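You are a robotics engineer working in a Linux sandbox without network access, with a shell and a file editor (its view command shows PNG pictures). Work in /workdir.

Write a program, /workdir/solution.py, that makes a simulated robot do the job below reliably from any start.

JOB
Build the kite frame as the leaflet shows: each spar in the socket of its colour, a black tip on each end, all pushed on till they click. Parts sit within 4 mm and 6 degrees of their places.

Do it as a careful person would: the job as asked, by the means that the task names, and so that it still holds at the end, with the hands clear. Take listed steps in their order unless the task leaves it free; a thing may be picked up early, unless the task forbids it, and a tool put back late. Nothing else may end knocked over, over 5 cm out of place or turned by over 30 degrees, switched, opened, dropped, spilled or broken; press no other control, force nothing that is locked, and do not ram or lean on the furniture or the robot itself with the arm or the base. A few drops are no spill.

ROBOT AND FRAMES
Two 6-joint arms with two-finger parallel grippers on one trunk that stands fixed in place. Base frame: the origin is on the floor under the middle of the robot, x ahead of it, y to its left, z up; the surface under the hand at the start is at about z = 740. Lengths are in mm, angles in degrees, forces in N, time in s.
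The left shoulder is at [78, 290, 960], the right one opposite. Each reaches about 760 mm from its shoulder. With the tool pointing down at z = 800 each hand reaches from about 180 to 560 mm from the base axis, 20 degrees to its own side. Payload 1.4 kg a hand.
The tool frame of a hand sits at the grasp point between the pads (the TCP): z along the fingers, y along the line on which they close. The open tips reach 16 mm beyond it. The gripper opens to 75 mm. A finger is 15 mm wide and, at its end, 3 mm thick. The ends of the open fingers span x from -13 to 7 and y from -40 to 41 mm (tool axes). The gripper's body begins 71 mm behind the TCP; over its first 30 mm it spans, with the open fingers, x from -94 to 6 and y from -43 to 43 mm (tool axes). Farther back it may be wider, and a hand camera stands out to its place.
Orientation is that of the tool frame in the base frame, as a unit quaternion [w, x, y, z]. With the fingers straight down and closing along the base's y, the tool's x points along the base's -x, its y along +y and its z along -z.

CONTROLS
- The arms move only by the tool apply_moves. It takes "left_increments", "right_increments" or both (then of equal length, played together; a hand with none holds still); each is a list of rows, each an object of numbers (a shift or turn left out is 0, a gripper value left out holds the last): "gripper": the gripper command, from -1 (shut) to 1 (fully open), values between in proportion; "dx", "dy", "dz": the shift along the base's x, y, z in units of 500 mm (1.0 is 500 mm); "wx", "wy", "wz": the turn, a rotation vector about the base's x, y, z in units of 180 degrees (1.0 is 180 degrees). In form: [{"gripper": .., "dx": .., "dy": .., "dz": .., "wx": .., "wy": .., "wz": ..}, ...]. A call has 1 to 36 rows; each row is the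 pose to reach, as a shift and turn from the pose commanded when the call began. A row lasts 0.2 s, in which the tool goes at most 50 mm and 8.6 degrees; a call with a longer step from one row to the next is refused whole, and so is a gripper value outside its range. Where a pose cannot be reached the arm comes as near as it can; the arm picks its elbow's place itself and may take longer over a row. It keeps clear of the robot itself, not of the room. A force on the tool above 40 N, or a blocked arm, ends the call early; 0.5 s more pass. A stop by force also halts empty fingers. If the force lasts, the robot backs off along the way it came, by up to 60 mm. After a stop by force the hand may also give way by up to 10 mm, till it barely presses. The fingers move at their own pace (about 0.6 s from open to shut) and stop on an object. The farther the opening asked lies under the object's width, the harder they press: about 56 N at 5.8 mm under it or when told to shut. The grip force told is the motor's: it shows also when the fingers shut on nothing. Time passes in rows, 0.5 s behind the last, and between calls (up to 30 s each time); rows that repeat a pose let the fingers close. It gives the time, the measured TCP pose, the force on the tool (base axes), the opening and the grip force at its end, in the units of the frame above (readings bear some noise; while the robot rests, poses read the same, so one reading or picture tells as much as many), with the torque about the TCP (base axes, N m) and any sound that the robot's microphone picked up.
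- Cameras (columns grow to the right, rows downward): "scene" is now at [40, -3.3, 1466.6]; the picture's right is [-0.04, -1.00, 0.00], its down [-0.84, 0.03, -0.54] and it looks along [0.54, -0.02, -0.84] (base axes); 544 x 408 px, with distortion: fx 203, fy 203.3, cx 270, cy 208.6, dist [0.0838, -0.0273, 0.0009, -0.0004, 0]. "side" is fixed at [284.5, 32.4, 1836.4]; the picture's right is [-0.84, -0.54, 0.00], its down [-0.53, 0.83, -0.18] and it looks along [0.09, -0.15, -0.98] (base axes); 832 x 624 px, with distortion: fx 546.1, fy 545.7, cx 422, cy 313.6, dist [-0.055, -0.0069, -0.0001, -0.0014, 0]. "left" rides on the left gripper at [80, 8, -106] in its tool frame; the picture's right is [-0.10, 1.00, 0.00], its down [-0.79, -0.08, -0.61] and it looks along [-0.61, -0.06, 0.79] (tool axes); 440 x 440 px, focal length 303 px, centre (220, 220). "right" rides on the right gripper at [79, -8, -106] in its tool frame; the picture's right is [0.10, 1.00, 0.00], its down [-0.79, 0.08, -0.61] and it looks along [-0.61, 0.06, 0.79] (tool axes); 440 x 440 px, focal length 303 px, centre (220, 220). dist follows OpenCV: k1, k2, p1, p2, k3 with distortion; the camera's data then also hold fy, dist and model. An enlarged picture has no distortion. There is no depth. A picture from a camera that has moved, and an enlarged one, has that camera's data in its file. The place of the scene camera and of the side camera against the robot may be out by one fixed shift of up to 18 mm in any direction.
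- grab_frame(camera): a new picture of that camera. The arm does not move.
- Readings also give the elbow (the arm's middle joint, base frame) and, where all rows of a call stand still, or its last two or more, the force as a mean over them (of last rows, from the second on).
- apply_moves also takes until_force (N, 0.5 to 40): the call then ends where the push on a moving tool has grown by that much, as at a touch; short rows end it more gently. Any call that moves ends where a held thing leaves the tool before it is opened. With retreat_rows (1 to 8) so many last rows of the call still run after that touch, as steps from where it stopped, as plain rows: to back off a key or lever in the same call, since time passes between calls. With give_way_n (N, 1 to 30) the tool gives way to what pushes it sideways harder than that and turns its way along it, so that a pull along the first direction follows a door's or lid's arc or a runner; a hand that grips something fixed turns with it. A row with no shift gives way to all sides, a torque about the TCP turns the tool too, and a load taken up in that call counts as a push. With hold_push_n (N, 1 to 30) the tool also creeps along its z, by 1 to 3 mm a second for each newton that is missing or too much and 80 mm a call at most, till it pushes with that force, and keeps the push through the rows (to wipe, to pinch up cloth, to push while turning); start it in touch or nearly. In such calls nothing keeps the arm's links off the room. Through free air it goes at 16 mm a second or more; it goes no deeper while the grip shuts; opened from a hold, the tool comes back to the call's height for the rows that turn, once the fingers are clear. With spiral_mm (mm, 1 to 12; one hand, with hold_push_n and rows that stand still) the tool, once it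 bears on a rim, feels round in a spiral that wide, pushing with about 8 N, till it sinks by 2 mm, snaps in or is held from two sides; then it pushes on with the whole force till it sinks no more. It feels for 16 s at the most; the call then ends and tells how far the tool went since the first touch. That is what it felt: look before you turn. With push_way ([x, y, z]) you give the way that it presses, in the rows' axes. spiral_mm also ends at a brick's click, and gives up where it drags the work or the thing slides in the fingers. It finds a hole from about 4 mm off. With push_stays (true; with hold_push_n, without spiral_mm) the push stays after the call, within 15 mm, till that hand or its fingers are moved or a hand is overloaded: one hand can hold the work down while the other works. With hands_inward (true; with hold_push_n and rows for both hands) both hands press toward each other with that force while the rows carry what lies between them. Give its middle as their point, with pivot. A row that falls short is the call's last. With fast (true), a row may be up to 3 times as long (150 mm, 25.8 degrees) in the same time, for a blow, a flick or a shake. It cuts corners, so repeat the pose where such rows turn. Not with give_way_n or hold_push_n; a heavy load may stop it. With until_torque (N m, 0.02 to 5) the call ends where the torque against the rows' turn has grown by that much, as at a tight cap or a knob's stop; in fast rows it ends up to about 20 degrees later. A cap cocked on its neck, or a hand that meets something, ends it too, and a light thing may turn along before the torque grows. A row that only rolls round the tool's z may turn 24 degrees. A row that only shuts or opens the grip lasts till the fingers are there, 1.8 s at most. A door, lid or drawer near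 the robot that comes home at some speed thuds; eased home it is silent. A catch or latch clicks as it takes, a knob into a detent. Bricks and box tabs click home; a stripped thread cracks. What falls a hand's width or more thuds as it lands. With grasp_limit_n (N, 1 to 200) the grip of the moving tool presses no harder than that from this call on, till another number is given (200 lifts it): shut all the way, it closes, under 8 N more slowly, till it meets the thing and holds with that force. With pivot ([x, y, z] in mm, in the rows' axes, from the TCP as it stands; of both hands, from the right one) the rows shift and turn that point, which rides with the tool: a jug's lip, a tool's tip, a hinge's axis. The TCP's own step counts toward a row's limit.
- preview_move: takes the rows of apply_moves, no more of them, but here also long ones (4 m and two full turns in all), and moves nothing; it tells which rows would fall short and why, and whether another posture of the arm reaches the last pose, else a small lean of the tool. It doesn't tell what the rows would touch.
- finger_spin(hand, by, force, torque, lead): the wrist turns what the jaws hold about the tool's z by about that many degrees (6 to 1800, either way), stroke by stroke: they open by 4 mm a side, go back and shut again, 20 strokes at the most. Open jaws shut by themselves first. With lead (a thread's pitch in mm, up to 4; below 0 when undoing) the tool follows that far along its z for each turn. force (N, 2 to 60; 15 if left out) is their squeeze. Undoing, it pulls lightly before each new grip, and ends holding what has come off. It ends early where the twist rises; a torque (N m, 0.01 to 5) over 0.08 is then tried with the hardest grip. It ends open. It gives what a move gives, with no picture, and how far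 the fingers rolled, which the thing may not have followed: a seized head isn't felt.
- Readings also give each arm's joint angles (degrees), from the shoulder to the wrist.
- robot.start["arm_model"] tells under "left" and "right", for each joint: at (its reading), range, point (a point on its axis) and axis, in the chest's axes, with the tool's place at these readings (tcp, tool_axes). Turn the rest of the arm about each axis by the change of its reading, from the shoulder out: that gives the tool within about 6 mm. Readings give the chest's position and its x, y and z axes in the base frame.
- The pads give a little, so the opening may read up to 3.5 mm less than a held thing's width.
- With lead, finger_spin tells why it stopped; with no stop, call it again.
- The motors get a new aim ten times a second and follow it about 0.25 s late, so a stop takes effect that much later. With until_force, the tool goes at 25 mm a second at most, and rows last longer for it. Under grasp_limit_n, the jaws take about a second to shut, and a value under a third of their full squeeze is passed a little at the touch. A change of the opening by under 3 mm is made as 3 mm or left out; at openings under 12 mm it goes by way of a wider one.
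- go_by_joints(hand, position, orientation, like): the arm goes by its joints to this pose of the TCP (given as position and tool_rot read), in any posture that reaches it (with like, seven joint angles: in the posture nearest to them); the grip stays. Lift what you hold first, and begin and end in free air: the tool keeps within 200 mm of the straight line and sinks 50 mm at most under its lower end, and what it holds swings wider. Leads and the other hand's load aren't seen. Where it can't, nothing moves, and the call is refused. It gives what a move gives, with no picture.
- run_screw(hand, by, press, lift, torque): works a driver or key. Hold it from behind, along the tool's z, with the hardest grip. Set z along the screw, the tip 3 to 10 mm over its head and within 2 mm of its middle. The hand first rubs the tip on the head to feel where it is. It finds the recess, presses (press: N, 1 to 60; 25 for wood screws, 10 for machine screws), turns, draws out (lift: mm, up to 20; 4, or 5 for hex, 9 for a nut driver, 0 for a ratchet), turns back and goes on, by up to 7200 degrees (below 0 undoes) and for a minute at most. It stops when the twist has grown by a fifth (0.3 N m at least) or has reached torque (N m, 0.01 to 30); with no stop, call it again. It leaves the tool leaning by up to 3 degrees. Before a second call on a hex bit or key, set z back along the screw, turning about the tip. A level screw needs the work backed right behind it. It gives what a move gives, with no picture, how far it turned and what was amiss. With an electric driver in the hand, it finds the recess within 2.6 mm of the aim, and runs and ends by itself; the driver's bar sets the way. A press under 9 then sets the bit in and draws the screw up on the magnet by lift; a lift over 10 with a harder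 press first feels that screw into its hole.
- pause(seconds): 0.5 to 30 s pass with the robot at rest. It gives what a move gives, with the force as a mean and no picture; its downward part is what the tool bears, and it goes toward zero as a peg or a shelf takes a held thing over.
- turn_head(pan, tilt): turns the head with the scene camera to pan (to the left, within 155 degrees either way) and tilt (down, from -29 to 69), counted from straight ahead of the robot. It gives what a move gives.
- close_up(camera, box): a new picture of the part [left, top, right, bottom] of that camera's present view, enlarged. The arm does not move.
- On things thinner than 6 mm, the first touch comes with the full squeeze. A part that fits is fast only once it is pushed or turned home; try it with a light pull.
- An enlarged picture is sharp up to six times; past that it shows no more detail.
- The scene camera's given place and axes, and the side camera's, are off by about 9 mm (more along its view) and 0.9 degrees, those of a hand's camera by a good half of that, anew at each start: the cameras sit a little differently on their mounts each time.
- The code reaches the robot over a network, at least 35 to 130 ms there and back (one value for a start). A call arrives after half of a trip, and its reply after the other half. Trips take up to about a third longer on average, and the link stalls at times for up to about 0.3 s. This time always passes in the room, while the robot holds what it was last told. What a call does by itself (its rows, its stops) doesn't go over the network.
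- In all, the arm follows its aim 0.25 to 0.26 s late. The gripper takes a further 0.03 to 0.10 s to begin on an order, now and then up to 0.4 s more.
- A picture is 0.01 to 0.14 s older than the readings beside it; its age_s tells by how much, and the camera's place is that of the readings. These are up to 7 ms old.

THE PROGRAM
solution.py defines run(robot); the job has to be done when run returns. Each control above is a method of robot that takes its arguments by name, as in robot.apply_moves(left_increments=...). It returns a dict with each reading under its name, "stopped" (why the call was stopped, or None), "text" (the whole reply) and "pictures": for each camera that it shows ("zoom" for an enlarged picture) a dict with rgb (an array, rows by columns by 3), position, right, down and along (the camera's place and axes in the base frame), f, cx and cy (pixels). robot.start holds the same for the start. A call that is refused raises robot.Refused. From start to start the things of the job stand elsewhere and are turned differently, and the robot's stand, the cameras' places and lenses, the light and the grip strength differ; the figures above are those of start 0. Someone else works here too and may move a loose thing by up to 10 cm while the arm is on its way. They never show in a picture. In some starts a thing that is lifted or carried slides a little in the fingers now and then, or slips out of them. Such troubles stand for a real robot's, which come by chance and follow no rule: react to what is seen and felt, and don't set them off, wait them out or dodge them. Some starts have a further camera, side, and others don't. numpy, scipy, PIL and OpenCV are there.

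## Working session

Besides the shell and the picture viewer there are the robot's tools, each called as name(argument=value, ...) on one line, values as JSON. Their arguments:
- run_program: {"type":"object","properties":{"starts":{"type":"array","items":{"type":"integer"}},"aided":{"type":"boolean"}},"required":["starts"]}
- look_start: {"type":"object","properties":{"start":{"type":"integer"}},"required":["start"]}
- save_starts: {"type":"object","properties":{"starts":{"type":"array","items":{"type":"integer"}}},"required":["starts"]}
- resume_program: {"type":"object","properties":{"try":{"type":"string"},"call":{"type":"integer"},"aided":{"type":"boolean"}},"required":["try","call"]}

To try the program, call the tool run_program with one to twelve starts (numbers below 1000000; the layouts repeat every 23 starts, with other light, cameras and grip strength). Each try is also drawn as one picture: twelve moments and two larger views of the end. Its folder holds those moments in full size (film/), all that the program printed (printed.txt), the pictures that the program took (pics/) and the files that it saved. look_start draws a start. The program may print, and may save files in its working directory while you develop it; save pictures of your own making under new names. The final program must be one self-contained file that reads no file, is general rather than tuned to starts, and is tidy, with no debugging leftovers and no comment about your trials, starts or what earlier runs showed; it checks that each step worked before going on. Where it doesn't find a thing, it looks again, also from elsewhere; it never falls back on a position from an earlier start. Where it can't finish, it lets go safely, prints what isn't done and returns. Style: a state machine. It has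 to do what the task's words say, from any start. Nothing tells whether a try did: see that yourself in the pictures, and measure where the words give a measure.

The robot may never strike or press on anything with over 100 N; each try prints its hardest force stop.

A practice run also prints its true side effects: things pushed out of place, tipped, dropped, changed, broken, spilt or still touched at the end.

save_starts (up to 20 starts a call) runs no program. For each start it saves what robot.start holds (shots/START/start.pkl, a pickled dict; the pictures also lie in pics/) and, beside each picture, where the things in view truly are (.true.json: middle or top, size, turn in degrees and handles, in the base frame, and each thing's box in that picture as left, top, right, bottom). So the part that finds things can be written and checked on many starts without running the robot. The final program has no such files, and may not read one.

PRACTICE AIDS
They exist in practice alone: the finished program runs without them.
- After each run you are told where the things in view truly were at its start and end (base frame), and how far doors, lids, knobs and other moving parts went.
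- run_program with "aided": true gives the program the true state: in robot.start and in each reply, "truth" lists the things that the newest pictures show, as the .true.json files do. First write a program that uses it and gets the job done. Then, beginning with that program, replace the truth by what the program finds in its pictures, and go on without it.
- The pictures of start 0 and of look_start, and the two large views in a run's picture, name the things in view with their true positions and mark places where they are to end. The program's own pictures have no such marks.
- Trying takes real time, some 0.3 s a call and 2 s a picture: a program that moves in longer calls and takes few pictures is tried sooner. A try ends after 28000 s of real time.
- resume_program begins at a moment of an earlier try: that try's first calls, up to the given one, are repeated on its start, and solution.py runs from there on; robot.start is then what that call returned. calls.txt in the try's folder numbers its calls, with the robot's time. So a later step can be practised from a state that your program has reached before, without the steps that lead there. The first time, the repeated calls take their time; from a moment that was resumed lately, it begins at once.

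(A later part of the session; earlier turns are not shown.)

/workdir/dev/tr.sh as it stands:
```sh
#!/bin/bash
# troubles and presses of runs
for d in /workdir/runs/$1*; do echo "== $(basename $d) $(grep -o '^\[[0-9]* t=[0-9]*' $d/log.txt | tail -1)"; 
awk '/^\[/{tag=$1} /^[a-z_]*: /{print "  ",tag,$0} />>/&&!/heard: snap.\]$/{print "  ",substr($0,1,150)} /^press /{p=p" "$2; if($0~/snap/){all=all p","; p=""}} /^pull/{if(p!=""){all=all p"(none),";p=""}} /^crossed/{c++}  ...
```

```bash
cd /workdir; ls runs/035_start148 | grep -v job_ | head -20; dev/tr.sh 035 | cut -c1-170
```

```text
calls.txt
film
film.png
log.txt
pics
printed.txt
solution.py
start.pkl
tracks.pkl
== 035_start148 [445 t=866
   The kite frame is built.
   presses:  19, 19, 19, 19, 23, 23, 23, 23, crossings 8 close_ins 28
== 035_start149 [419 t=839
   The kite frame is built.
   presses:  19, 19, 19, 19, 23, 23, 23, 23, crossings 9 close_ins 21
== 035_start153 [436 t=842
   The kite frame is built.
   presses:  19, 19, 19, 19, 23, 23, 23, 23, crossings 9 close_ins 24
== 035_start154 [457 t=912
   [263 pick: the tip does not lie as expected
   The kite frame is built.
   presses:  19, 19, 19, 19, 23, 23, 23, 23, crossings 9 close_ins 26
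== 035_start155 [459 t=862
   The kite frame is built.
   presses:  19, 19, 19, 19, 23, 23, 23, 23, crossings 8 close_ins 29
== 035_start156 [484 t=934
   [284 pick: the tip does not lie as expected
   The kite frame is built.
   presses:  19, 19, 19, 19, 23, 23, 23, 23, crossings 9 close_ins 27
== 035_start157 [527 t=1016
      >> 217 None ["right hand out of reach, approached as far as the arm can: row 1 (row 1: the arm can't take that pose from this posture; short by 0.0
   [211 lay: a move was cut short: out of reach
   [419 insert: the part does not find its seat
   The kite frame is built.
   presses:  19, 19, 19, 19, 23, 23 26, 23, 23, crossings 17 close_ins 43
== 035_start158 [450 t=882
   The kite frame is built.
   presses:  19, 19, 19, 19, 23, 23, 23, 23, crossings 8 close_ins 33
== 035_start159 [452 t=911
      >> 339 stopped in row 13 (right hand): the arm was blocked; the commanded pose is now the measured one ['heard: pop', 'stopped in row 13 (right han
   The kite frame is built.
   presses:  19, 19, 19, 19, 23, 23 26 29 23 26, 23, 23, crossings 9 close_ins 33
== 035_start160 [447 t=847
   The kite frame is built.
   presses:  19, 19, 19, 19, 23, 23, 23, 23, crossings 10 close_ins 33
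== 035_start161 [446 t=871
   The kite frame is built.
   presses:  19, 19, 19, 19, 23, 23, 23, 23, crossings 8 close_ins 25
== 035_start162 [425 t=823
   The kite frame is built.
   presses:  19, 19, 19, 19, 23, 23, 23, 23, crossings 9 close_ins 29
```

View /workdir/runs/035_start157/film.png

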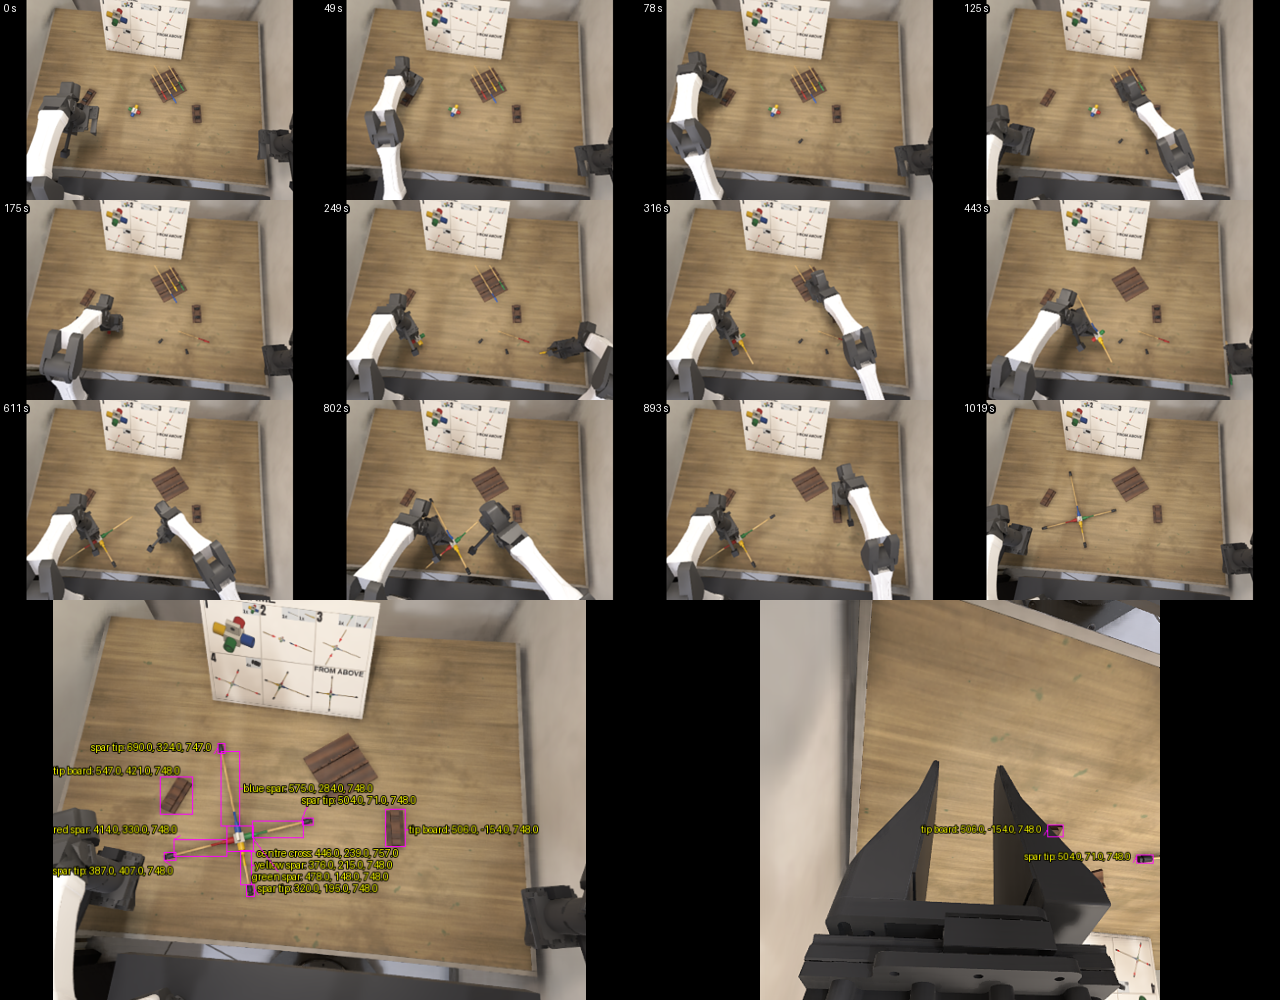

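```bash
cd /workdir/dev; cat a_kin.py b_body.py c_parts.py h_plans.py
```

```text
import collections
import itertools
import re

import numpy as np
import cv2
from scipy.spatial import ConvexHull
from scipy.spatial.transform import Rotation

# ---------------------------------------------------------------- geometry
EX, EY, EZ = np.eye(3)
SIDE = {'left': 1.0, 'right': -1.0}
OTHER = {'left': 'right', 'right': 'left'}
DOWN = np.diag([-1.0, 1.0, -1.0])


def unit(v):
    v = np.asarray(v, float)
    return v / np.maximum(np.linalg.norm(v, axis=-1, keepdims=True), 1e-12)


def rot(vector):
    """Rotation matrix of a rotation vector in radians."""
    return cv2.Rodrigues(np.asarray(vector, float).reshape(3))[0]


def turn(axis, degrees):
    return rot(unit(axis) * np.radians(degrees))


def rotvec(matrix):
    return Rotation.from_matrix(matrix).as_rotvec()


def angle_between(a, b):
    return float(np.degrees(np.arccos(np.clip(unit(a) @ unit(b), -1, 1))))


def swing(a, b):
    """The smallest rotation that takes direction a to direction b."""
    axis = np.cross(unit(a), unit(b))
    if np.linalg.norm(axis) < 1e-9:
        return np.eye(3) if np.dot(a, b) > 0 else turn(axes_along(a)[:, 1], 180)
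    return turn(axis, angle_between(a, b))


def axes_along(x, up=EZ):
    """Right-handed axes with the given x and with z as near to `up` as it can be."""
    x = unit(x)
    y = np.cross(up, x)
    if np.linalg.norm(y) < 1e-6:
        y = np.cross(np.roll(up, 1), x)
    y = unit(y)
    return np.column_stack([x, y, np.cross(x, y)])


def pose(rotation=None, position=(0, 0, 0)):
    T = np.eye(4)
    if rotation is not None:
        T[:3, :3] = rotation
    T[:3, 3] = position
    return T


def shift(x=0.0, y=0.0, z=0.0):
    return pose(None, (x, y, z))


def inverse(T):
    return pose(T[:3, :3].T, -T[:3, :3].T @ T[:3, 3])


def place(T, points):
    return np.asarray(points, float) @ T[:3, :3].T + T[:3, 3]


def blend(A, B, part):
    R = rot(part * rotvec(B[:3, :3] @ A[:3, :3].T)) @ A[:3, :3]
    return pose(R, A[:3, 3] + part * (B[:3, 3] - A[:3, 3]))


def pose_gap(A, B):
    """Distance (mm) and angle (degrees) between two poses."""
    return (float(np.linalg.norm(A[:3, 3] - B[:3, 3])),
            float(np.degrees(np.linalg.norm(rotvec(A[:3, :3] @ B[:3, :3].T)))))


# -------------------------------------------------------------- kinematics
SHOULDER_OUT, UPPER_ARM, FOREARM, WRIST = 20.0, 264.0, 252.24, 74.0
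FOREARM_BEND = np.radians(13.76)
TCP_FROM_WRIST = np.array([44.0, 0.0, 166.3])
JOINT_LOW = np.radians([-140, -88, 20, -88, -88, -118])  # the elbow is never quite stretched
JOINT_HIGH = np.radians([140, 118, 175, 88, 88, 118])


def axis_turns(axis, angles):
    c, s = np.cos(angles), np.sin(angles)
    R = np.zeros(np.shape(angles) + (3, 3))
    i, j = (axis + 1) % 3, (axis + 2) % 3
    R[..., axis, axis] = 1
    R[..., i, i] = R[..., j, j] = c
    R[..., j, i], R[..., i, j] = s, -s
    return R


class Arm:
    """Closed-form kinematics of one arm; every method also takes stacks of poses or angles."""

    def __init__(self, base):
        self.base = np.asarray(base, float)

    def chain(self, q):
        """Shoulder, elbow, wrist and hand joints, and the tool pose."""
        q = np.asarray(q, float)
        out = np.stack([np.cos(q[..., 0]), np.sin(q[..., 0]), 0 * q[..., 0]], -1)

        def link(length, lean):
            return length * (np.sin(lean)[..., None] * out + np.cos(lean)[..., None] * EZ)

        pitch = q[..., 1] + q[..., 2] + q[..., 3]
        shoulder = self.base + SHOULDER_OUT * out
        elbow = shoulder + link(UPPER_ARM, q[..., 1])
        wrist = elbow + link(FOREARM, q[..., 1] + q[..., 2] - FOREARM_BEND)
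        hand = wrist + link(WRIST, pitch)
        R = axis_turns(2, q[..., 0]) @ axis_turns(1, pitch) @ axis_turns(0, q[..., 4]) @ axis_turns(2, q[..., 5])
        T = np.zeros(q.shape[:-1] + (4, 4))
        T[..., :3, :3], T[..., :3, 3], T[..., 3, 3] = R, hand + R @ TCP_FROM_WRIST, 1
        return shoulder, elbow, wrist, hand, T

    def tool(self, q):
        return self.chain(q)[-1]

    def joints(self, T, nearest=False):
        """Joint angles with the elbow up; unless the nearest will do, not a number out of reach."""
        R = T[..., :3, :3]
        hand = T[..., :3, 3] - R @ TCP_FROM_WRIST - self.base
        q0 = np.arctan2(hand[..., 1], hand[..., 0])
        M = axis_turns(2, -q0) @ R
        q4 = -np.arcsin(np.clip(M[..., 1, 2], -1, 1))
        q5 = np.arctan2(M[..., 1, 0], M[..., 1, 1])
        pitch = np.arctan2(M[..., 0, 2], M[..., 2, 2]) % (2 * np.pi)
        r = np.hypot(hand[..., 0], hand[..., 1]) - SHOULDER_OUT - WRIST * np.sin(pitch)
        z = hand[..., 2] - WRIST * np.cos(pitch)
        cosine = (r * r + z * z - UPPER_ARM ** 2 - FOREARM ** 2) / (2 * UPPER_ARM * FOREARM)
        bend = np.where((np.abs(cosine) <= 1) | nearest, np.arccos(np.clip(cosine, -1, 1)), np.nan)
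        q1 = np.arctan2(r, z) - np.arctan2(FOREARM * np.sin(bend), UPPER_ARM + FOREARM * np.cos(bend))
        q2 = bend + FOREARM_BEND
        return np.stack([q0, q1, q2, pitch - q1 - q2, q4, q5], -1)

    def jacobian(self, q):
        """Shift (mm) and turn (radians) of the tool per radian of each joint."""
        shoulder, elbow, wrist, hand, T = self.chain(q)
        across = np.array([-np.sin(q[0]), np.cos(q[0]), 0])
        fifth = axis_turns(2, q[0]) @ axis_turns(1, q[1] + q[2] + q[3]) @ EX
        axes = np.array([EZ, across, across, across, fifth, T[:3, 2]])
        points = np.array([self.base, shoulder, elbow, wrist, hand, hand])
        return np.vstack([np.cross(axes, T[:3, 3] - points).T, axes.T])


def joint_room(q):
    """Degrees left to the nearest joint limit."""
    room = np.degrees(np.minimum(q - JOINT_LOW, JOINT_HIGH - q).min(-1))
    return np.where(np.isnan(room), -90.0, room)


def within_limits(q, degrees):
    return np.clip(q, JOINT_LOW + np.radians(degrees), JOINT_HIGH - np.radians(degrees))

# ------------------------------------------------------------ robot's body
TABLE_Z = 740.0
CLUTTER_Z = TABLE_Z + 40  # nothing that lies on the table stands higher
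STIFFNESS = np.array([80.0, 80.0, 80.0, 10.0, 10.0, 10.0]) * 1000  # N mm per radian
FINGER_END = 16.0
FINGER_APEX = np.array([5.5, 2.0, 15.7])  # the point of a finger that its camera sees highest


def hand_balls(opening, side):
    """Balls (x, y, z, radius) in the tool frame that cover the fingers, the gripper and its camera."""
    half = opening / 2
    finger = np.array([[2, 2, 11, 5], [-3, 3, 0, 9], [-2, 6, -14, 9], [-19, 5, -13, 8], [-7, 13, -33, 14],
                       [-32, 11, -33, 13], [-58, 14, -46, 13], [-83, 14, -52, 13], [-8, 18, -52, 14]], float)
    finger[:, 1] += half
    body = [[x, y, -65, 21] for x in (-79, -44, -9) for y in (-28, 0, 28)]
    body += [[-44, 0, -95, 33], [-44, 0, -125, 33], [-82, 0, -90, 19]]
    body += [[x, 6 * side, -114, 9] for x in (5, 25, 45, 62)] + [[87, 9 * side, -114, 20]]
    return np.vstack([finger, finger * [1, -1, 1, 1], body])


def link_balls(arm, q):
    """Balls over the links of an arm, the wrist's first."""
    shoulder, elbow, wrist, hand, _ = arm.chain(q)
    fifth = (axis_turns(2, q[..., 0]) @ axis_turns(1, q[..., 1] + q[..., 2] + q[..., 3]))[..., 0]
    balls = [(hand, 42), (hand - 42 * fifth, 38), (hand + 30 * fifth, 36), ((hand + wrist) / 2, 45), (wrist, 48)]
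    balls += [(wrist + (elbow - wrist) * part, 45) for part in (0.2, 0.4, 0.6, 0.8)] + [(elbow, 58)]
    balls += [(elbow + (shoulder - elbow) * part, 48) for part in (0.25, 0.5, 0.75, 1.0)]
    return np.stack([np.concatenate([p, np.full(p.shape[:-1] + (1,), float(r))], -1) for p, r in balls], -2)


def carry(T, balls):
    """Balls given in a frame, placed by one pose or by a stack of poses."""
    centres = np.einsum('...ij,nj->...ni', T[..., :3, :3], balls[:, :3]) + T[..., None, :3, 3]
    return np.concatenate([centres, np.broadcast_to(balls[:, 3:], centres.shape[:-1] + (1,))], -1)


def ball_gap(a, b):
    """Smallest gap between two sets of balls (or stacks of sets)."""
    squares = ((a[..., :3] ** 2).sum(-1)[..., :, None] + (b[..., :3] ** 2).sum(-1)[..., None, :]
               - 2 * a[..., :3] @ np.swapaxes(b[..., :3], -1, -2))
    gaps = np.sqrt(np.maximum(squares, 0)) - a[..., :, None, 3] - b[..., None, :, 3]
    return gaps.min((-1, -2))

# ------------------------------------------------------------------- parts
# A spar's origin is its plug's end, a tip's its mouth; x runs from there along the part.
# The cross's origin is where the sockets' axes meet, with x through the blue socket and z through the fin.
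SPAR_LENGTH = {'yellow': 116.0, 'blue': 241.0, 'green': 161.0, 'red': 161.0}
BETWEEN_RIBS = {'yellow': 57.0, 'blue': 56.0, 'green': 69.0, 'red': 69.0}  # where its rest leaves a spar free
SOCKET_YAW = {'blue': 0.0, 'red': 90.0, 'yellow': 180.0, 'green': 270.0}
SOCKET_MOUTH, PLUG_LENGTH, TIP_DEPTH = 32.0, 16.0, 12.0
LEAFLET = [('spar', colour) for colour in SPAR_LENGTH] + [('tip', colour) for colour in SPAR_LENGTH]

Sort = collections.namedtuple('Sort', 'middle radius lying')
SORTS = {'cross': Sort(np.array([0.0, 0, 4]), 36.0, 10.0),
         'spar': Sort(np.array([27.0, 0, 0]), 32.0, 4.8),
         'tip': Sort(np.array([13.0, 0, 0]), 16.0, 7.0)}
END_FOR_END = pose(turn(EZ, 180), 2 * SORTS['tip'].middle)


def seat_in_frame(sort, colour):
    """Where a part meets the frame: a socket's mouth or a spar's free end, with x pointing outward."""
    return pose(turn(EZ, SOCKET_YAW[colour])) @ shift(SOCKET_MOUTH + (sort == 'tip') * (SPAR_LENGTH[colour] - PLUG_LENGTH))


def ball_row(start, end, radius, spacing):
    count = int(np.ceil(np.linalg.norm(np.subtract(end, start)) / spacing)) + 1
    return np.column_stack([np.linspace(start, end, count), np.full(count, float(radius))])


def frame_balls(fitted):
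    balls = [[[0, 0, 5, 18]]]
    for colour in SOCKET_YAW:
        end = seat_in_frame('tip', colour)[:3, 3]
        balls.append([[*(23 * unit(end)), 10]])
        if ('spar', colour) in fitted:
            balls.append(ball_row(40 * unit(end), end - 4 * unit(end), 6, 18))
        if ('tip', colour) in fitted:
            balls.append([[*(end + 2 * unit(end)), 10]])
    return np.vstack(balls)


def upright(sort, T):
    """A round part's pose with its z as near to the vertical as its axis allows."""
    return T if sort == 'cross' else pose(axes_along(T[:3, 0]), T[:3, 3])


def levelled(seen, known, eye):
    """A round part's pose, slid along the line of sight and tipped until it lies in the xy plane of `known`."""
    seen, eye = inverse(known) @ seen, place(inverse(known), eye)
    return known @ pose(axes_along(seen[:3, 0] * (1, 1, 0)), eye + (seen[:3, 3] - eye) * eye[2] / (eye[2] - seen[2, 3]))


class Part:
    """A spar (named by its colour), a tip, or the cross with all that is fitted to it."""

    def __init__(self, name, spot, fitted=()):
        self.name, self.sort = name, name if name in SORTS else 'spar'
        self.T = pose(None, spot - SORTS[self.sort].middle)
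        self.known = False  # a hand's camera has seen how it is turned
        self.laid = False  # a hand has put it on the bare table
        self.awkward = False  # the fitting hand cannot get it, so it is fetched while both hands are free
        self.fumbles = 0  # picks that have failed; after them other grasps are tried
        self.fitted = fitted

    @property
    def spot(self):
        return place(self.T, SORTS[self.sort].middle)

    def explains(self, sighting):
        """Whether what was taken for another part can only have been this one, or something fitted to it."""
        return (sighting.name == self.name != 'tip'
                or bool(self.fitted) and ball_gap(carry(self.T, self.balls()), np.array([[*sighting.spot, 25]])) < 0)

    def balls(self):
        if self.sort == 'cross':
            return frame_balls(self.fitted)
        if self.sort == 'tip':
            return np.array([[7.0, 0, 0, 9], [19, 0, 0, 9]])
        return ball_row([4, 0, 0], [SPAR_LENGTH[self.name] - 4, 0, 0], 6, 18)


# ------------------------------------------------------- grasps and postures
Grasp = collections.namedtuple('Grasp', 'T opening width lead')


def grasp_at(point, yaw, pitch, below, opening, width, lead=(0, 0, 0), roll=0.0):
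    """A grasp at a point of a part, the fingers ending `below` mm under it; a pitch below 0 reaches farther."""
    sine, cosine = np.sin(np.radians(pitch)), np.cos(np.radians(pitch))
    depth = FINGER_END - (below - max(-5 * sine, 6 * sine)) / cosine
    axes = turn(EZ, yaw) @ turn(EX, roll) @ DOWN @ turn(EY, pitch)
    return Grasp(pose(axes, point) @ shift(-2, 0, -depth), opening, width, shift(*lead))


# The grasps for fitting. Plug and mouth point to the camera's side, and the fingers are pressed onto the
# table or the hub, so that the depth of the grasp is known; the lead allows for their sliding as they press.
WORKING = {'cross': grasp_at([0, 0, 18], 0, 0, 8, 26, 7.0, (0, 0, -4.5)),
           'spar': grasp_at([42, 0, 0], 0, 15, 4.8, 24, 4.8, (-3, 0, -4.5)),
           'tip': grasp_at([10, 0, 0], 0, 10, 7, 30, 12.8, (-3.5, 0, -4.5))}


def fetching_grasps(name, aside):
    """The grasps that take a part from its rest, each with its cost; `aside` shifts them along a spar."""
    for pitch, roll, yaw in itertools.product((10, 0, -10, -20, -28, -35, -41, -47), (0, 10, -10, 20, -20), (0, 180)):
        cost = abs(pitch) / 3 + abs(roll) * 0.7
        if name == 'cross' and roll == 0:
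            yield cost, grasp_at([0, 0, 18], yaw, pitch, 8, 26, 7.0, (0, 0, -2))
        elif name in SPAR_LENGTH:
            yield cost + yaw / 18, grasp_at([BETWEEN_RIBS[name] + aside + (3 if yaw else -3), 0, 0], yaw, pitch, 7.5, 24, 4.8, roll=roll)
        elif name == 'tip':
            yield cost, grasp_at([13, 0, 0], yaw + 90, pitch, 6.5, 42, 25.0 + abs(roll) / 15, roll=roll)
            yield cost + 15, grasp_at([10, 0, 0], yaw, pitch, 5, 26, 12.8, roll=roll)


def laying(T, width):
    """The grasp by which a part is laid down; a flat one is raised a little, to keep the camera off the table."""
    return Grasp(T @ pose(turn(EY, max(0.0, -38 - np.degrees(np.arcsin(T[2, 0]))))), width + 18, width, shift())


def approach(sort, T, grasp):
    """The tool's poses for a far look, a near look and the grasp itself; T may be a stack."""
    far = grasp.T.copy()
    far[:3, 3] = SORTS[sort].middle - far[:3, :3] @ [5, 0, 100]
    return T @ far, T @ grasp.lead @ grasp.T @ shift(z=-25), T @ grasp.lead @ grasp.T


def way_out(body, T):
    """From a tool pose at the table: straight up, on until clear of all clutter, and back from the leaflet."""
    x, _, z, r = carry(T, body.balls).T
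    inward = 20 * unit((body.arm.base - T[:3, 3])[:2]) * (joint_room(body.arm.joints(shift(z=60) @ T)) < 15)
    up = shift(*inward, max(40.0, CLUTTER_Z + 6 - (z - r).min())) @ T
    return shift(z=14) @ T, up, shift(x=min(0.0, FRONT_X - (x + r).max() - inward[0])) @ up


def way_back(T):
    """From a tool pose at the table, with open fingers: off the part, then up."""
    return T @ shift(z=-25), shift(z=45) @ T @ shift(z=-25)


def spare(body, tools, other):
    """For stacks of tool poses at the table: the degrees left in the joints, or -90 where the arm does not fit."""
    q = body.arm.joints(tools)
    camera = carry(tools, body.balls[body.far:body.far + 1])[..., 0, :]
    fits = (body.margins(q, other)[..., 2:].min(-1) >= 0) & (camera[..., 2] - camera[..., 3] > TABLE_Z)
    return np.where(fits, joint_room(q), -90.0)


def pick_spare(hand, part, grasp, other):
    tools = approach(part.sort, part.T, grasp)
    body = Body(hand, grasp.opening)
    return spare(body, np.array(tools + way_out(body, tools[2])), other).min()


def plan_lay(table, distances, part, uses):
    """The best bare spot for a part: its score and pose, or None. A use is (hand, grasp, the other arm)."""
    x, y, yaw = np.meshgrid(np.arange(200, 640, 20), np.arange(-480, 481, 20), np.radians(np.arange(0, 360, 15)))
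    poses = np.tile(shift(z=TABLE_Z + SORTS[part.sort].lying), (x.size, 1, 1))
    poses[:, :3, :3], poses[:, 0, 3], poses[:, 1, 3] = axis_turns(2, yaw.ravel()), x.ravel(), y.ravel()
    score = np.zeros(len(poses))
    for hand, grasp, _ in uses:
        joints = np.min([joint_room(hand.arm.joints(T)) for T in approach(part.sort, poses, grasp)[::2]], axis=0)
        poses, score = poses[joints > 7], (score + np.minimum(joints, 25))[joints > 7]
    room = table.room(distances, carry(poses, part.balls()))
    for hand, grasp, _ in uses:
        room = np.minimum(room, table.room(distances, carry(poses @ grasp.T, Body(hand, grasp.opening).balls)) + 5)
    score += np.minimum(room, 45) + 0.2 * np.minimum(room, 80)
    for batch in np.array_split(np.argsort(-score)[:3000], 30):
        good = room[batch] > -12
        for hand, grasp, other in uses:
            body = Body(hand, grasp.opening, carry(inverse(grasp.T), part.balls()))
            far, _, tool = approach(part.sort, poses[batch], grasp)
            good &= (spare(body, tool, other) > 7) & (spare(body, shift(z=70) @ tool, other) > 5)
            for T in (far, *way_back(tool)):
                good &= spare(Body(hand, grasp.opening), T, other) > 4
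        if good.any():
            return score[batch[good.argmax()]], poses[batch[good.argmax()]]
    return None


def viewpoint(hand, spot, distance, other, aside=0):
    """A tool pose from which the hand's camera sees a spot, as steeply as the reach allows, or None."""
    azimuth = np.degrees(np.arctan2(*(spot - hand.arm.base)[1::-1]))
    for pitch, yaw in itertools.product(range(10, -51, -10), (0, 40, -40, 80, -80)):
        R = turn(EZ, azimuth + yaw) @ DOWN @ turn(EY, pitch)
        T = pose(R, spot - R @ [aside, 0, distance])
        q = hand.arm.joints(T)
        if joint_room(q) > 8 and Body(hand, 75).margins(q, other).min() >= 0:
            return T
    return None


# Postures in which the two arms, the frame and the part keep clear of each other, for the left hand holding
# the frame: the hub's place, the yaw, pitch and roll of the seat, and the right hand's roll about the seat.
POSTURES = {('spar', 'yellow'): (487, 186, 840, -91, -29, 0, 85),
            ('spar', 'blue'): (315, 18, 843, -32, -4, -51, 98),
            ('spar', 'green'): (350, 115, 903, -52, -25, -18, 61),
            ('spar', 'red'): (315, 14, 931, -24, -7, -57, 109),
            ('tip', 'yellow'): (489, 199, 919, -94, -21, 12, 72),
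            ('tip', 'blue'): (302, 250, 873, -53, -19, -16, 51),
            ('tip', 'green'): (315, 125, 912, -52, -26, -16, 55),
            ('tip', 'red'): (300, -35, 940, -31, 2, -63, 107)}
# The push aims `rise` mm over the hub's middle, toward the fin, so that the frame does not turn in the fingers.
Seating = collections.namedtuple('Seating', 'depth forces rise shake')
SEATING = {'spar': Seating(PLUG_LENGTH, (19, 23, 26), 0, SHIVER), 'tip': Seating(TIP_DEPTH, (23, 26, 29), 9, TREMOR)}
BACK = shift(z=-55)
FRAME_PARK = pose(turn(EZ, 35), (330, 305, 845))


def posture(sort, colour):
    """The frame's pose for a step, and that of the part when it just meets its seat."""
    *hub, yaw, pitch, roll, part_roll = POSTURES[sort, colour]
    frame = pose(turn(EZ, yaw) @ turn(EY, pitch) @ turn(EX, roll) @ turn(EZ, -SOCKET_YAW[colour]), hub)
    return frame, frame @ seat_in_frame(sort, colour) @ pose(turn(EX, part_roll))


def parking(hand):
    """Where a hand waits, out of the other's way and the cameras'."""
    if hand.name == 'left' and hand.load and hand.load.sort == 'cross':
        return FRAME_PARK @ WORKING['cross'].T
    side = SIDE[hand.name]
    return pose(turn(EZ, -10 * side) @ DOWN, (250, 400 * side, 960))
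```

```bash
cd /workdir/dev; cat d_shapes.py e_vision.py
```

```text
# ------------------------------------------------- shapes as a camera sees them
class Shape:
    """Convex solids, each of one kind of surface, and the rims and sides of those that are round."""

    def __init__(self):
        self.solids, self.rims, self.sides = [], [], []

    def block(self, kind, corners):
        planes = np.unique(ConvexHull(corners).equations.round(4), axis=0)
        self.solids.append((kind, planes))
        return self

    def box(self, kind, low, high):
        return self.block(kind, np.array(list(itertools.product(*zip(low, high))), float))

    def lathe(self, kind, profile, T=np.eye(4), rims=True):
        """Adds a body of revolution about the x of T; the profile lists (distance along, radius)."""
        angles = np.linspace(0, 2 * np.pi, 24, endpoint=False)
        for (s0, r0), (s1, r1) in zip(profile, profile[1:]):
            if s1 > s0:
                self.block(kind, place(T, [[s, r * np.cos(a), r * np.sin(a)]
                                           for s, r in ((s0, r0), (s1, r1)) for a in angles]))
                if s1 - s0 > 1.2:
                    self.sides.append((kind, T, s0, r0, s1, r1))
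        self.rims += [(kind, T, s, r) for s, r in profile if rims]
        return self

    def edges(self, eye, spacing):
        """Points on the rims and on the sides' outlines as seen from `eye`, with tangents and kinds."""
        points, tangents, kinds = [], [], []

        def add(kind, T, local, along):
            points.append(place(T, local))
            tangents.append(unit(along) @ T[:3, :3].T)
            kinds.extend([kind] * len(local))

        for kind, T, s, r in self.rims:
            a = np.linspace(0, 2 * np.pi, max(8, int(2 * np.pi * r / spacing)), endpoint=False)
            add(kind, T, np.column_stack([s + 0 * a, r * np.cos(a), r * np.sin(a)]),
                np.column_stack([0 * a, -np.sin(a), np.cos(a)]))
        for kind, T, s0, r0, s1, r1 in self.sides:
            x, y, z = place(inverse(T), eye)
            cosine = (r0 + (r1 - r0) * (x - s0) / (s1 - s0)) / max(np.hypot(y, z), 1e-6)
            count = max(1, round((s1 - s0) / spacing))
            for sign in (-1, 1) if abs(cosine) < 1 else ():
                a = np.arctan2(z, y) + sign * np.arccos(cosine)
                start, end = (np.array([s, r * np.cos(a), r * np.sin(a)]) for s, r in ((s0, r0), (s1, r1)))
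                part = (np.arange(count)[:, None] + 0.5) / count
                add(kind, T, start + part * (end - start), np.tile(end - start, (count, 1)))
        return np.vstack(points), np.vstack(tangents), np.array(kinds)


def cast(bodies, rays):
    """What rays from the origin meet first among (shape, pose) pairs: its kind and its distance."""
    nearest, kinds = np.full(len(rays), np.inf), np.full(len(rays), 'nothing')
    for shape, T in bodies:
        eye, ways = inverse(T)[:3, 3], rays @ T[:3, :3]
        for kind, planes in shape.solids:
            slope = ways @ planes[:, :3].T
            slope[slope == 0] = 1e-12
            reach = -(planes[:, :3] @ eye + planes[:, 3]) / slope
            enter = np.where(slope < 0, reach, 0).max(1)
            hit = (enter < np.where(slope > 0, reach, np.inf).min(1)) & (enter < nearest)
            nearest[hit], kinds[hit] = enter[hit], kind
    return kinds, nearest


def cross_shape():
    shape = Shape().box('white', (-13, -13, -10), (13, 13, 10)).box('white', (-11, -4, 10), (11, 4, 24))
    for colour, yaw in SOCKET_YAW.items():
        shape.lathe(colour, [(13, SOCKET_RADIUS), (SOCKET_MOUTH, SOCKET_RADIUS), (SOCKET_MOUTH, 5.4)],
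                    pose(turn(EZ, yaw)))
    return shape


def spar_shape(colour):
    shape = Shape().lathe(colour, PLUG_PROFILE)
    return shape.lathe('wood', [(PLUG_PROFILE[-1][0], 3.0), (95, 3.0)], rims=False)


def finger_shape(opening):
    """Both fingers, a little too large, as things that hide others."""
    shape = Shape()
    corners = np.array([[8, 0, 17], [-4, 0, 17], [8, 4, 17], [-4, 4, 17], [8, 0, -48], [8, 26, -48],
                        [-72, 0, -48], [-72, 20, -48]], float) + [0, opening / 2 - 0.3, 0]
    shape.block('finger', corners).block('finger', corners * [1, -1, 1])
    return shape.box('finger', (-94, -68, -80), (6, 68, -48))


SOCKET_RADIUS, SPAR_RADIUS = 8.5, 3.0
PLUG_PROFILE = [(0, 2.1), (1.5, 3.4), (16, 3.4), (16, 5.0), (27, 5.0), (27, 3.1), (56, 3.1)]
TIP_PROFILE = [(0, 4.95), (0, 6.55), (0.5, 7.0), (16.5, 7.0), (18, 4.2), (20, 4.2), (21.5, 7.0), (24.5, 6.5), (26, 3.0)]
END_PROFILE = [(-70, 3.0), (-1.2, 3.0), (0, 1.9)]
SHAPES = {colour: spar_shape(colour) for colour in SPAR_LENGTH}
SHAPES.update(cross=cross_shape(), tip=Shape().lathe('black', TIP_PROFILE), end=Shape().lathe('wood', END_PROFILE))
del SHAPES['end'].rims[0], SHAPES['tip'].rims[2]  # these do not show as edges

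# ------------------------------------------------------------------ vision
TABLE_TINT = np.array([0.20, -0.37])
ECHO = 0.55  # a strong edge has echoes of up to this share of its strength beside it
WIDE = 35  # a search wider than so many mm tries more distances, and begins more coarsely
PLAIN = {'wood': 0, 'black': 3}  # kinds that stand out by sharp edges rather than by colour, and how far these lie outside


def step(x):
    return 1 / (1 + np.exp(-np.clip(x, -30, 30)))


def sample(image, pixels):
    """Interpolated values of an image at a two-dimensional array of pixel positions."""
    return cv2.remap(image, np.asarray(pixels, np.float32), None, cv2.INTER_LINEAR, borderMode=cv2.BORDER_REPLICATE)


def vertex(before, here, after):
    """Where between three samples their peak lies, from -1 to 1."""
    return np.clip(0.5 * (after - before) / np.maximum(2 * here - before - after, 1e-6), -1, 1)


def table_tint(rgb):
    """The table top's red and blue against its green, as logarithms, in a picture that shows it."""
    values = np.log(np.asarray(rgb, float).reshape(-1, 3) + 1)
    tint = values[:, [0, 2]] - values[:, [1]]
    wood = (np.abs(tint - TABLE_TINT) < (0.2, 0.15)).all(1) & (values[:, 1] > 4)
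    return np.median(tint[wood], axis=0) if wood.mean() > 0.03 else TABLE_TINT


class View:
    """A picture without distortion, with its camera's pose and what kind of surface each pixel shows."""

    def __init__(self, picture, tint, offset=(0, 0, 0)):
        axes = np.column_stack([picture['right'], picture['down'], picture['along']])
        self.T = pose(Rotation.from_matrix(axes).as_matrix(), np.add(picture['position'], offset))
        self.rgb = np.asarray(picture['rgb'], np.float32)
        self.f, self.centre = float(picture['f']), np.array([picture['cx'], picture['cy']], float)
        self.size = np.array(self.rgb.shape[1::-1])
        self.tint, self.maps = tint, {}

    def project(self, points):
        """Pixels of points given in the camera's own frame."""
        return self.centre + self.f * points[..., :2] / np.maximum(points[..., 2:], 1.0)

    def rays(self, pixels):
        return unit(np.concatenate([(pixels - self.centre) / self.f, np.ones_like(pixels[..., :1])], -1))

    def inside(self, pixels, border=0):
        return ((pixels >= border) & (pixels <= self.size - 1 - border)).all(-1)

    def balanced(self, blur):
        """The picture, blurred and freed of its camera's colour cast."""
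        return cv2.GaussianBlur(self.rgb, (0, 0), blur) * np.exp(np.insert(TABLE_TINT - self.tint, 1, 0)).astype(np.float32)

    def kind(self, name):
        """How surely each pixel shows the named kind of surface, from 0 to 1."""
        if not self.maps:
            r, g, b = np.log(self.balanced(0.9) + 2).transpose(2, 0, 1)
            dim = np.log(self.balanced(1.4) + 2)
            warmth, redness = dim[..., 0] - dim[..., 2], dim[..., 0] - dim[..., 1]
            wood = step((r - b - 0.33) / 0.04) * step((g - b - 0.15) / 0.04) * step((0.95 - g + b) / 0.08)
            wood *= step((0.42 - np.abs(r - g)) / 0.03) * step((r - g - 0.03) / 0.03)
            glare = step((cv2.GaussianBlur(self.rgb[..., 0], (0, 0), 0.9) - 240) / 3) * step((r - b - 0.1) / 0.03)
            self.maps = {
                'red': step((r - g - 0.72) / 0.08),
                'green': step((g - r - 0.25) / 0.08) * step((g - b - 0.1) / 0.05),
                'blue': step((b - r - 0.25) / 0.08) * step((b - g - 0.1) / 0.05),
                'yellow': step((g - b - 0.9) / 0.08) * step((0.6 - r + g) / 0.05),
                'wood': np.maximum(wood, glare * step((0.42 - np.abs(r - g)) / 0.03)),
                'black': step((0.42 - np.abs(warmth)) / 0.04) * step((0.22 - np.abs(redness)) / 0.04)
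                * step((4.85 - dim[..., 1]) / 0.1),
                'table': step((TABLE_TINT.sum() + 0.085 - 2 * redness + warmth) / 0.02) * step((warmth - 0.3) / 0.04),
                'brown': step((redness - 0.33) / 0.03) * step((4.6 - dim[..., 1]) / 0.1)}
        return self.maps[name]


class Outline:
    """The edges of a shape that a view should show, the shape standing at T in the camera's frame."""

    def __init__(self, view, shape, T, others):
        scale = view.f / max(T[2, 3], 30.0)
        points, tangents, kinds = shape.edges(inverse(T)[:3, 3], max(1.0, 5 / scale))
        self.points, self.tangents = points, tangents
        pixels, normals = self.seen(view, T)
        bodies = [(shape, T)] + list(others)
        clear = cast(bodies, view.rays(pixels))[1] > np.linalg.norm(place(T, points), axis=1) - 0.7
        gap = max(2.0, 0.3 * scale) * normals
        behind, ahead = (cast(bodies, view.rays(pixels + sign * gap))[0] for sign in (-1, 1))
        keep = clear & ((behind == kinds) | (ahead == kinds)) & (behind != 'finger') & (ahead != 'finger')
        self.points, self.kinds = points[keep], kinds[keep]
        self.tangents = (tangents * np.where(behind == kinds, 1, -1)[:, None])[keep]
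        self.outer = (behind != ahead)[keep]
        self.plain = self.outer | (self.kinds == 'black')  # the edges that a picture should show clearly

    def seen(self, view, T):
        """Pixels of the edge points and their normals, which point out of the shape."""
        points = place(T, self.points)
        pixels = view.project(points)
        along = unit(view.project(points + 0.1 * self.tangents @ T[:3, :3].T) - pixels)
        return pixels, along[:, ::-1] * [1, -1]


def find_edges(view, outline, T, reach):
    """The likeliest edge within `reach` pixels of each outline point: its pixel, normal and certainty."""
    pixels, normals = outline.seen(view, T)
    scale = view.f / max(T[2, 3], 30.0)
    pad = int(max(6, 3.5 * scale)) if 'black' in outline.kinds else 6  # the rim of a black part mirrors the table
    steps = np.arange(-int(reach) - 1 - pad, int(reach) + 2 + pad)
    lines = pixels[:, None] + steps[:, None] * normals[:, None]
    along = normals[:, None, ::-1] * [1, -1] * np.clip(0.7 * scale, 3, 6)
    colours = np.mean([sample(view.rgb, lines + k * along) for k in np.linspace(-1, 1, 7)], axis=0)
    own = np.zeros(lines.shape[:2], np.float32)
    for kind in set(outline.kinds):
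        own[outline.kinds == kind] = sample(view.kind(kind), lines[outline.kinds == kind])

    def at(values, offset):
        return values[:, pad + offset:values.shape[1] - pad + offset]

    slope = np.linalg.norm((at(colours, 1) - at(colours, -1)) - 0.2 * (at(colours, 4) - at(colours, -4)), axis=2)
    sharp = slope / (at(colours, 0).mean(2) + 40)
    grain = np.clip(3 * np.percentile(sharp, 35), 0.025, 0.07)
    inner, outer = np.max([at(own, -depth) for depth in range(3, pad + 1, 3)], axis=0), at(own, 3)
    fits = np.where(outline.outer[:, None], inner * (1 - outer), 0.6 * inner * outer)
    fits = np.where((outline.kinds == 'wood')[:, None], at(own, -3) * (1 - 0.3 * outer), fits)
    fits = np.where((outline.kinds == 'black')[:, None], inner * (1 - 0.25 * outer), fits)
    peak = (sharp >= np.roll(sharp, 1, 1)) & (sharp >= np.roll(sharp, -1, 1)) & view.inside(at(lines, 0), 4)
    peak &= (slope > ECHO * cv2.dilate(slope, np.ones((1, 9)))) | (outline.kinds == 'black')[:, None]
    peak[:, [0, -1]] = False
    certainty = peak * fits * sharp ** 3 / (sharp ** 3 + grain ** 3)
    steps = steps[pad:-pad]
    best = (certainty * np.exp(-0.7 * (steps / reach) ** 2)).argmax(1).clip(1, len(steps) - 2)
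    rows = np.arange(len(best))
    offset = steps[best] + vertex(*(sharp[rows, best + k] for k in (-1, 0, 1)))
    return pixels + offset[:, None] * normals, normals, certainty[rows, best]


def nudged(T, change):
    """A pose shifted and turned about its own origin by six numbers (mm, radians)."""
    return pose(rot(change[3:]) @ T[:3, :3], T[:3, 3] + change[:3])


def difference(A, B):
    return np.concatenate([A[:3, 3] - B[:3, 3], rotvec(A[:3, :3] @ B[:3, :3].T)])


def fit_edges(view, outline, T, prior, weight, reaches):
    """Draws a pose onto the picture's edges; gives it with its information matrix and its support."""
    for reach in reaches:
        targets, normals, certainty = find_edges(view, outline, T, reach)
        for _ in range(3):
            points = place(T, outline.points)
            pixels = view.project(points)
            miss = ((targets - pixels) * normals).sum(1)
            pull = np.column_stack([normals * view.f, -(normals * (pixels - view.centre)).sum(1)]) / points[:, 2:]
            J = np.hstack([pull, np.cross(points - T[:3, 3], pull)])
            spread = max(0.7, 0.25 * reach)
            trust = certainty / (1 + (miss / spread) ** 2) / spread ** 2
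            information = J.T @ (trust[:, None] * J)
            T = nudged(T, np.linalg.solve(information + weight, J.T @ (trust * miss) - weight @ difference(T, prior)))
    counted = outline.plain & view.inside(pixels, 5)
    support = (certainty * (np.abs(miss) < 1.6))[counted].sum() / max((0.55 + 0.45 * outline.outer)[counted].sum(), 25)
    return T, information, support


def edge_fields(view, kinds, blur, stride, margin):
    """Per kind of surface, two thinned-out maps that tell where its edges run and which way they face."""
    fields = {}
    for kind in kinds:
        if kind in PLAIN:
            light = np.log(cv2.GaussianBlur(view.rgb.mean(2), (0, 0), 1.0) + 40)
            light -= cv2.GaussianBlur(light, (0, 0), 2.5)
            slope = (cv2.Sobel(light, -1, 1, 0) + 1j * cv2.Sobel(light, -1, 0, 1)) / 8
            near = cv2.dilate(view.kind(kind), np.ones((int(PLAIN[kind] * blur) * 2 + 5,) * 2))
            field = slope ** 2 / (np.abs(slope) ** 2 + 0.005 ** 2) * near / 3
        else:
            field = (cv2.Sobel(view.kind(kind), -1, 1, 0) + 1j * cv2.Sobel(view.kind(kind), -1, 0, 1)) / -8
        pair = cv2.GaussianBlur(np.dstack([field.real, field.imag]).astype(np.float32), (0, 0), blur) * 2.5 * blur
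        pair = np.dstack([np.clip(pair, -1, 1), np.full(pair.shape[:2], -0.2, np.float32)])[::stride, ::stride]
        fields[kind] = np.pad(pair, ((margin, margin), (margin, margin), (0, 0)))
    return fields


def rough_poses(view, outline, prior, spread, tilt):
    """For each of some distances, the pose near the prior whose outline, slid over the picture, matches it best."""
    middle = place(prior, outline.points.mean(0))
    scale = view.f / middle[2]
    blur = float(np.clip(0.6 * scale, 2.0, 6.0))
    stride = int(blur)
    span = int(min(spread * scale, 260) / stride) + 1
    chosen = np.flatnonzero(outline.plain)
    chosen = chosen[::len(chosen) // 70 + 1]
    fields = edge_fields(view, set(outline.kinds[chosen]), blur, stride, 2 * span)
    offsets = np.arange(-span, span + 1) * stride
    penalty = 0.08 * (offsets[:, None] ** 2 + offsets ** 2) / (spread * scale) ** 2
    ray, found = unit(middle), collections.defaultdict(list)
    depths = 0.6 * min(spread, 25) * np.array((-1, 0, 1, -2, 2)[:5 if spread > WIDE else 3])
    for spin, depth in itertools.product(np.linspace(-tilt, tilt, 2 * int(tilt / 3.5) + 3), depths):
        R = turn(ray, spin)
        T = pose(R, middle + depth * ray - R @ middle) @ prior
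        pixels, normals = outline.seen(view, T)
        score = np.zeros((2 * span + 1, 2 * span + 1), np.float32)
        for i in chosen:
            field, (nx, ny) = fields[outline.kinds[i]], normals[i]
            u, v = np.round(pixels[i] / stride).astype(int) + span
            window = field[max(v, 0):v + 2 * span + 1, max(u, 0):u + 2 * span + 1]
            if min(u, v) >= 0 and window.shape[:2] == score.shape:
                facing = (nx * nx - ny * ny, 2 * nx * ny) if outline.kinds[i] in PLAIN else (nx, ny)
                score += window @ np.array([*facing, 1], np.float32)
        score = score / len(chosen) - penalty - 0.02 * (spin / tilt) ** 2
        v, u = np.unravel_index(score.argmax(), score.shape)
        towards = view.rays(view.project(middle) + [offsets[u], offsets[v]])
        found[depth].append((score[v, u], pose(None, (towards - ray) * np.linalg.norm(middle)) @ T))
    return [max(poses, key=lambda item: item[0])[1] for poses in found.values()], blur


Fit = collections.namedtuple('Fit', 'T information support')
SURE = 0.45  # the share of an outline that has to lie on edges for a thing to count as seen


def track(view, shape, expected, spread, tilt, others=()):
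    """Finds a shape within about `spread` mm and `tilt` degrees of where it is expected (base frame)."""
    to_camera = inverse(view.T)
    prior = to_camera @ expected
    others = [(other, to_camera @ T) for other, T in others]
    if prior[2, 3] < 30:
        return Fit(expected, np.zeros((6, 6)), 0.0)
    outline = Outline(view, shape, prior, others)
    if outline.outer.sum() < 8:
        return Fit(expected, np.zeros((6, 6)), 0.0)
    weight = np.diag(np.repeat([3 / spread, 3 / np.radians(tilt)], 3) ** 2)
    starts, blur = rough_poses(view, outline, prior, spread, tilt)
    fits = []
    for T in starts:
        for reaches in ((5 * blur, 4 * blur), (3 * blur, 2 * blur), (1.5 * blur, 4), (3, 2.5))[spread <= WIDE:]:
            outline = Outline(view, shape, T, others)
            if outline.outer.sum() < 8:
                break
            T, information, support = fit_edges(view, outline, T, prior, weight, reaches)
        else:
            fits.append(Fit(view.T @ T, information, support))
    return max(fits, key=lambda fit: fit.support, default=Fit(expected, np.zeros((6, 6)), 0.0))


def between_sides(view, seen, others):
    """Corrects the pose of a spar's end by the outermost edges that run along it, which shading cannot mimic."""
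    to_camera = inverse(view.T)
    T, others = to_camera @ seen, [(other, to_camera @ at) for other, at in others]
    axis, side = place(T, np.arange(-3, -70, -0.25)[:, None] * EX), unit(np.cross(T[:3, 0], T[:3, 3]))
    axis = axis[view.inside(view.project(axis), 20) & (cast(others, unit(axis))[1] > np.linalg.norm(axis, axis=1) + 8)]
    if len(axis) < 60:
        return seen
    pace = 0.5 * T[2, 3] / view.f
    across = np.arange(-7, 7, pace)
    light = cv2.blur(sample(view.rgb ** 2, view.project(axis[:, None] + across[:, None] * side)), (1, 9))
    slope = np.linalg.norm(np.median(np.gradient(light, axis=1), axis=0), axis=1)
    least = np.maximum(6 * np.sqrt(np.median(light, axis=(0, 2))), ECHO * cv2.dilate(slope, np.ones((13, 1)))[:, 0])
    before, here, after = slope[:-2], slope[1:-1], slope[2:]
    edges = (across[1:-1] + pace * vertex(before, here, after))[(here >= before) & (here > after) & (here > least[1:-1])]
    widening = np.ptp(edges) / (2 * SPAR_RADIUS) if len(edges) else 0
    if not 0.94 < widening < 1.6:
        return seen
    return view.T @ pose(T[:3, :3], (T[:3, 3] + side * (edges[0] + edges[-1]) / 2) / widening)
```

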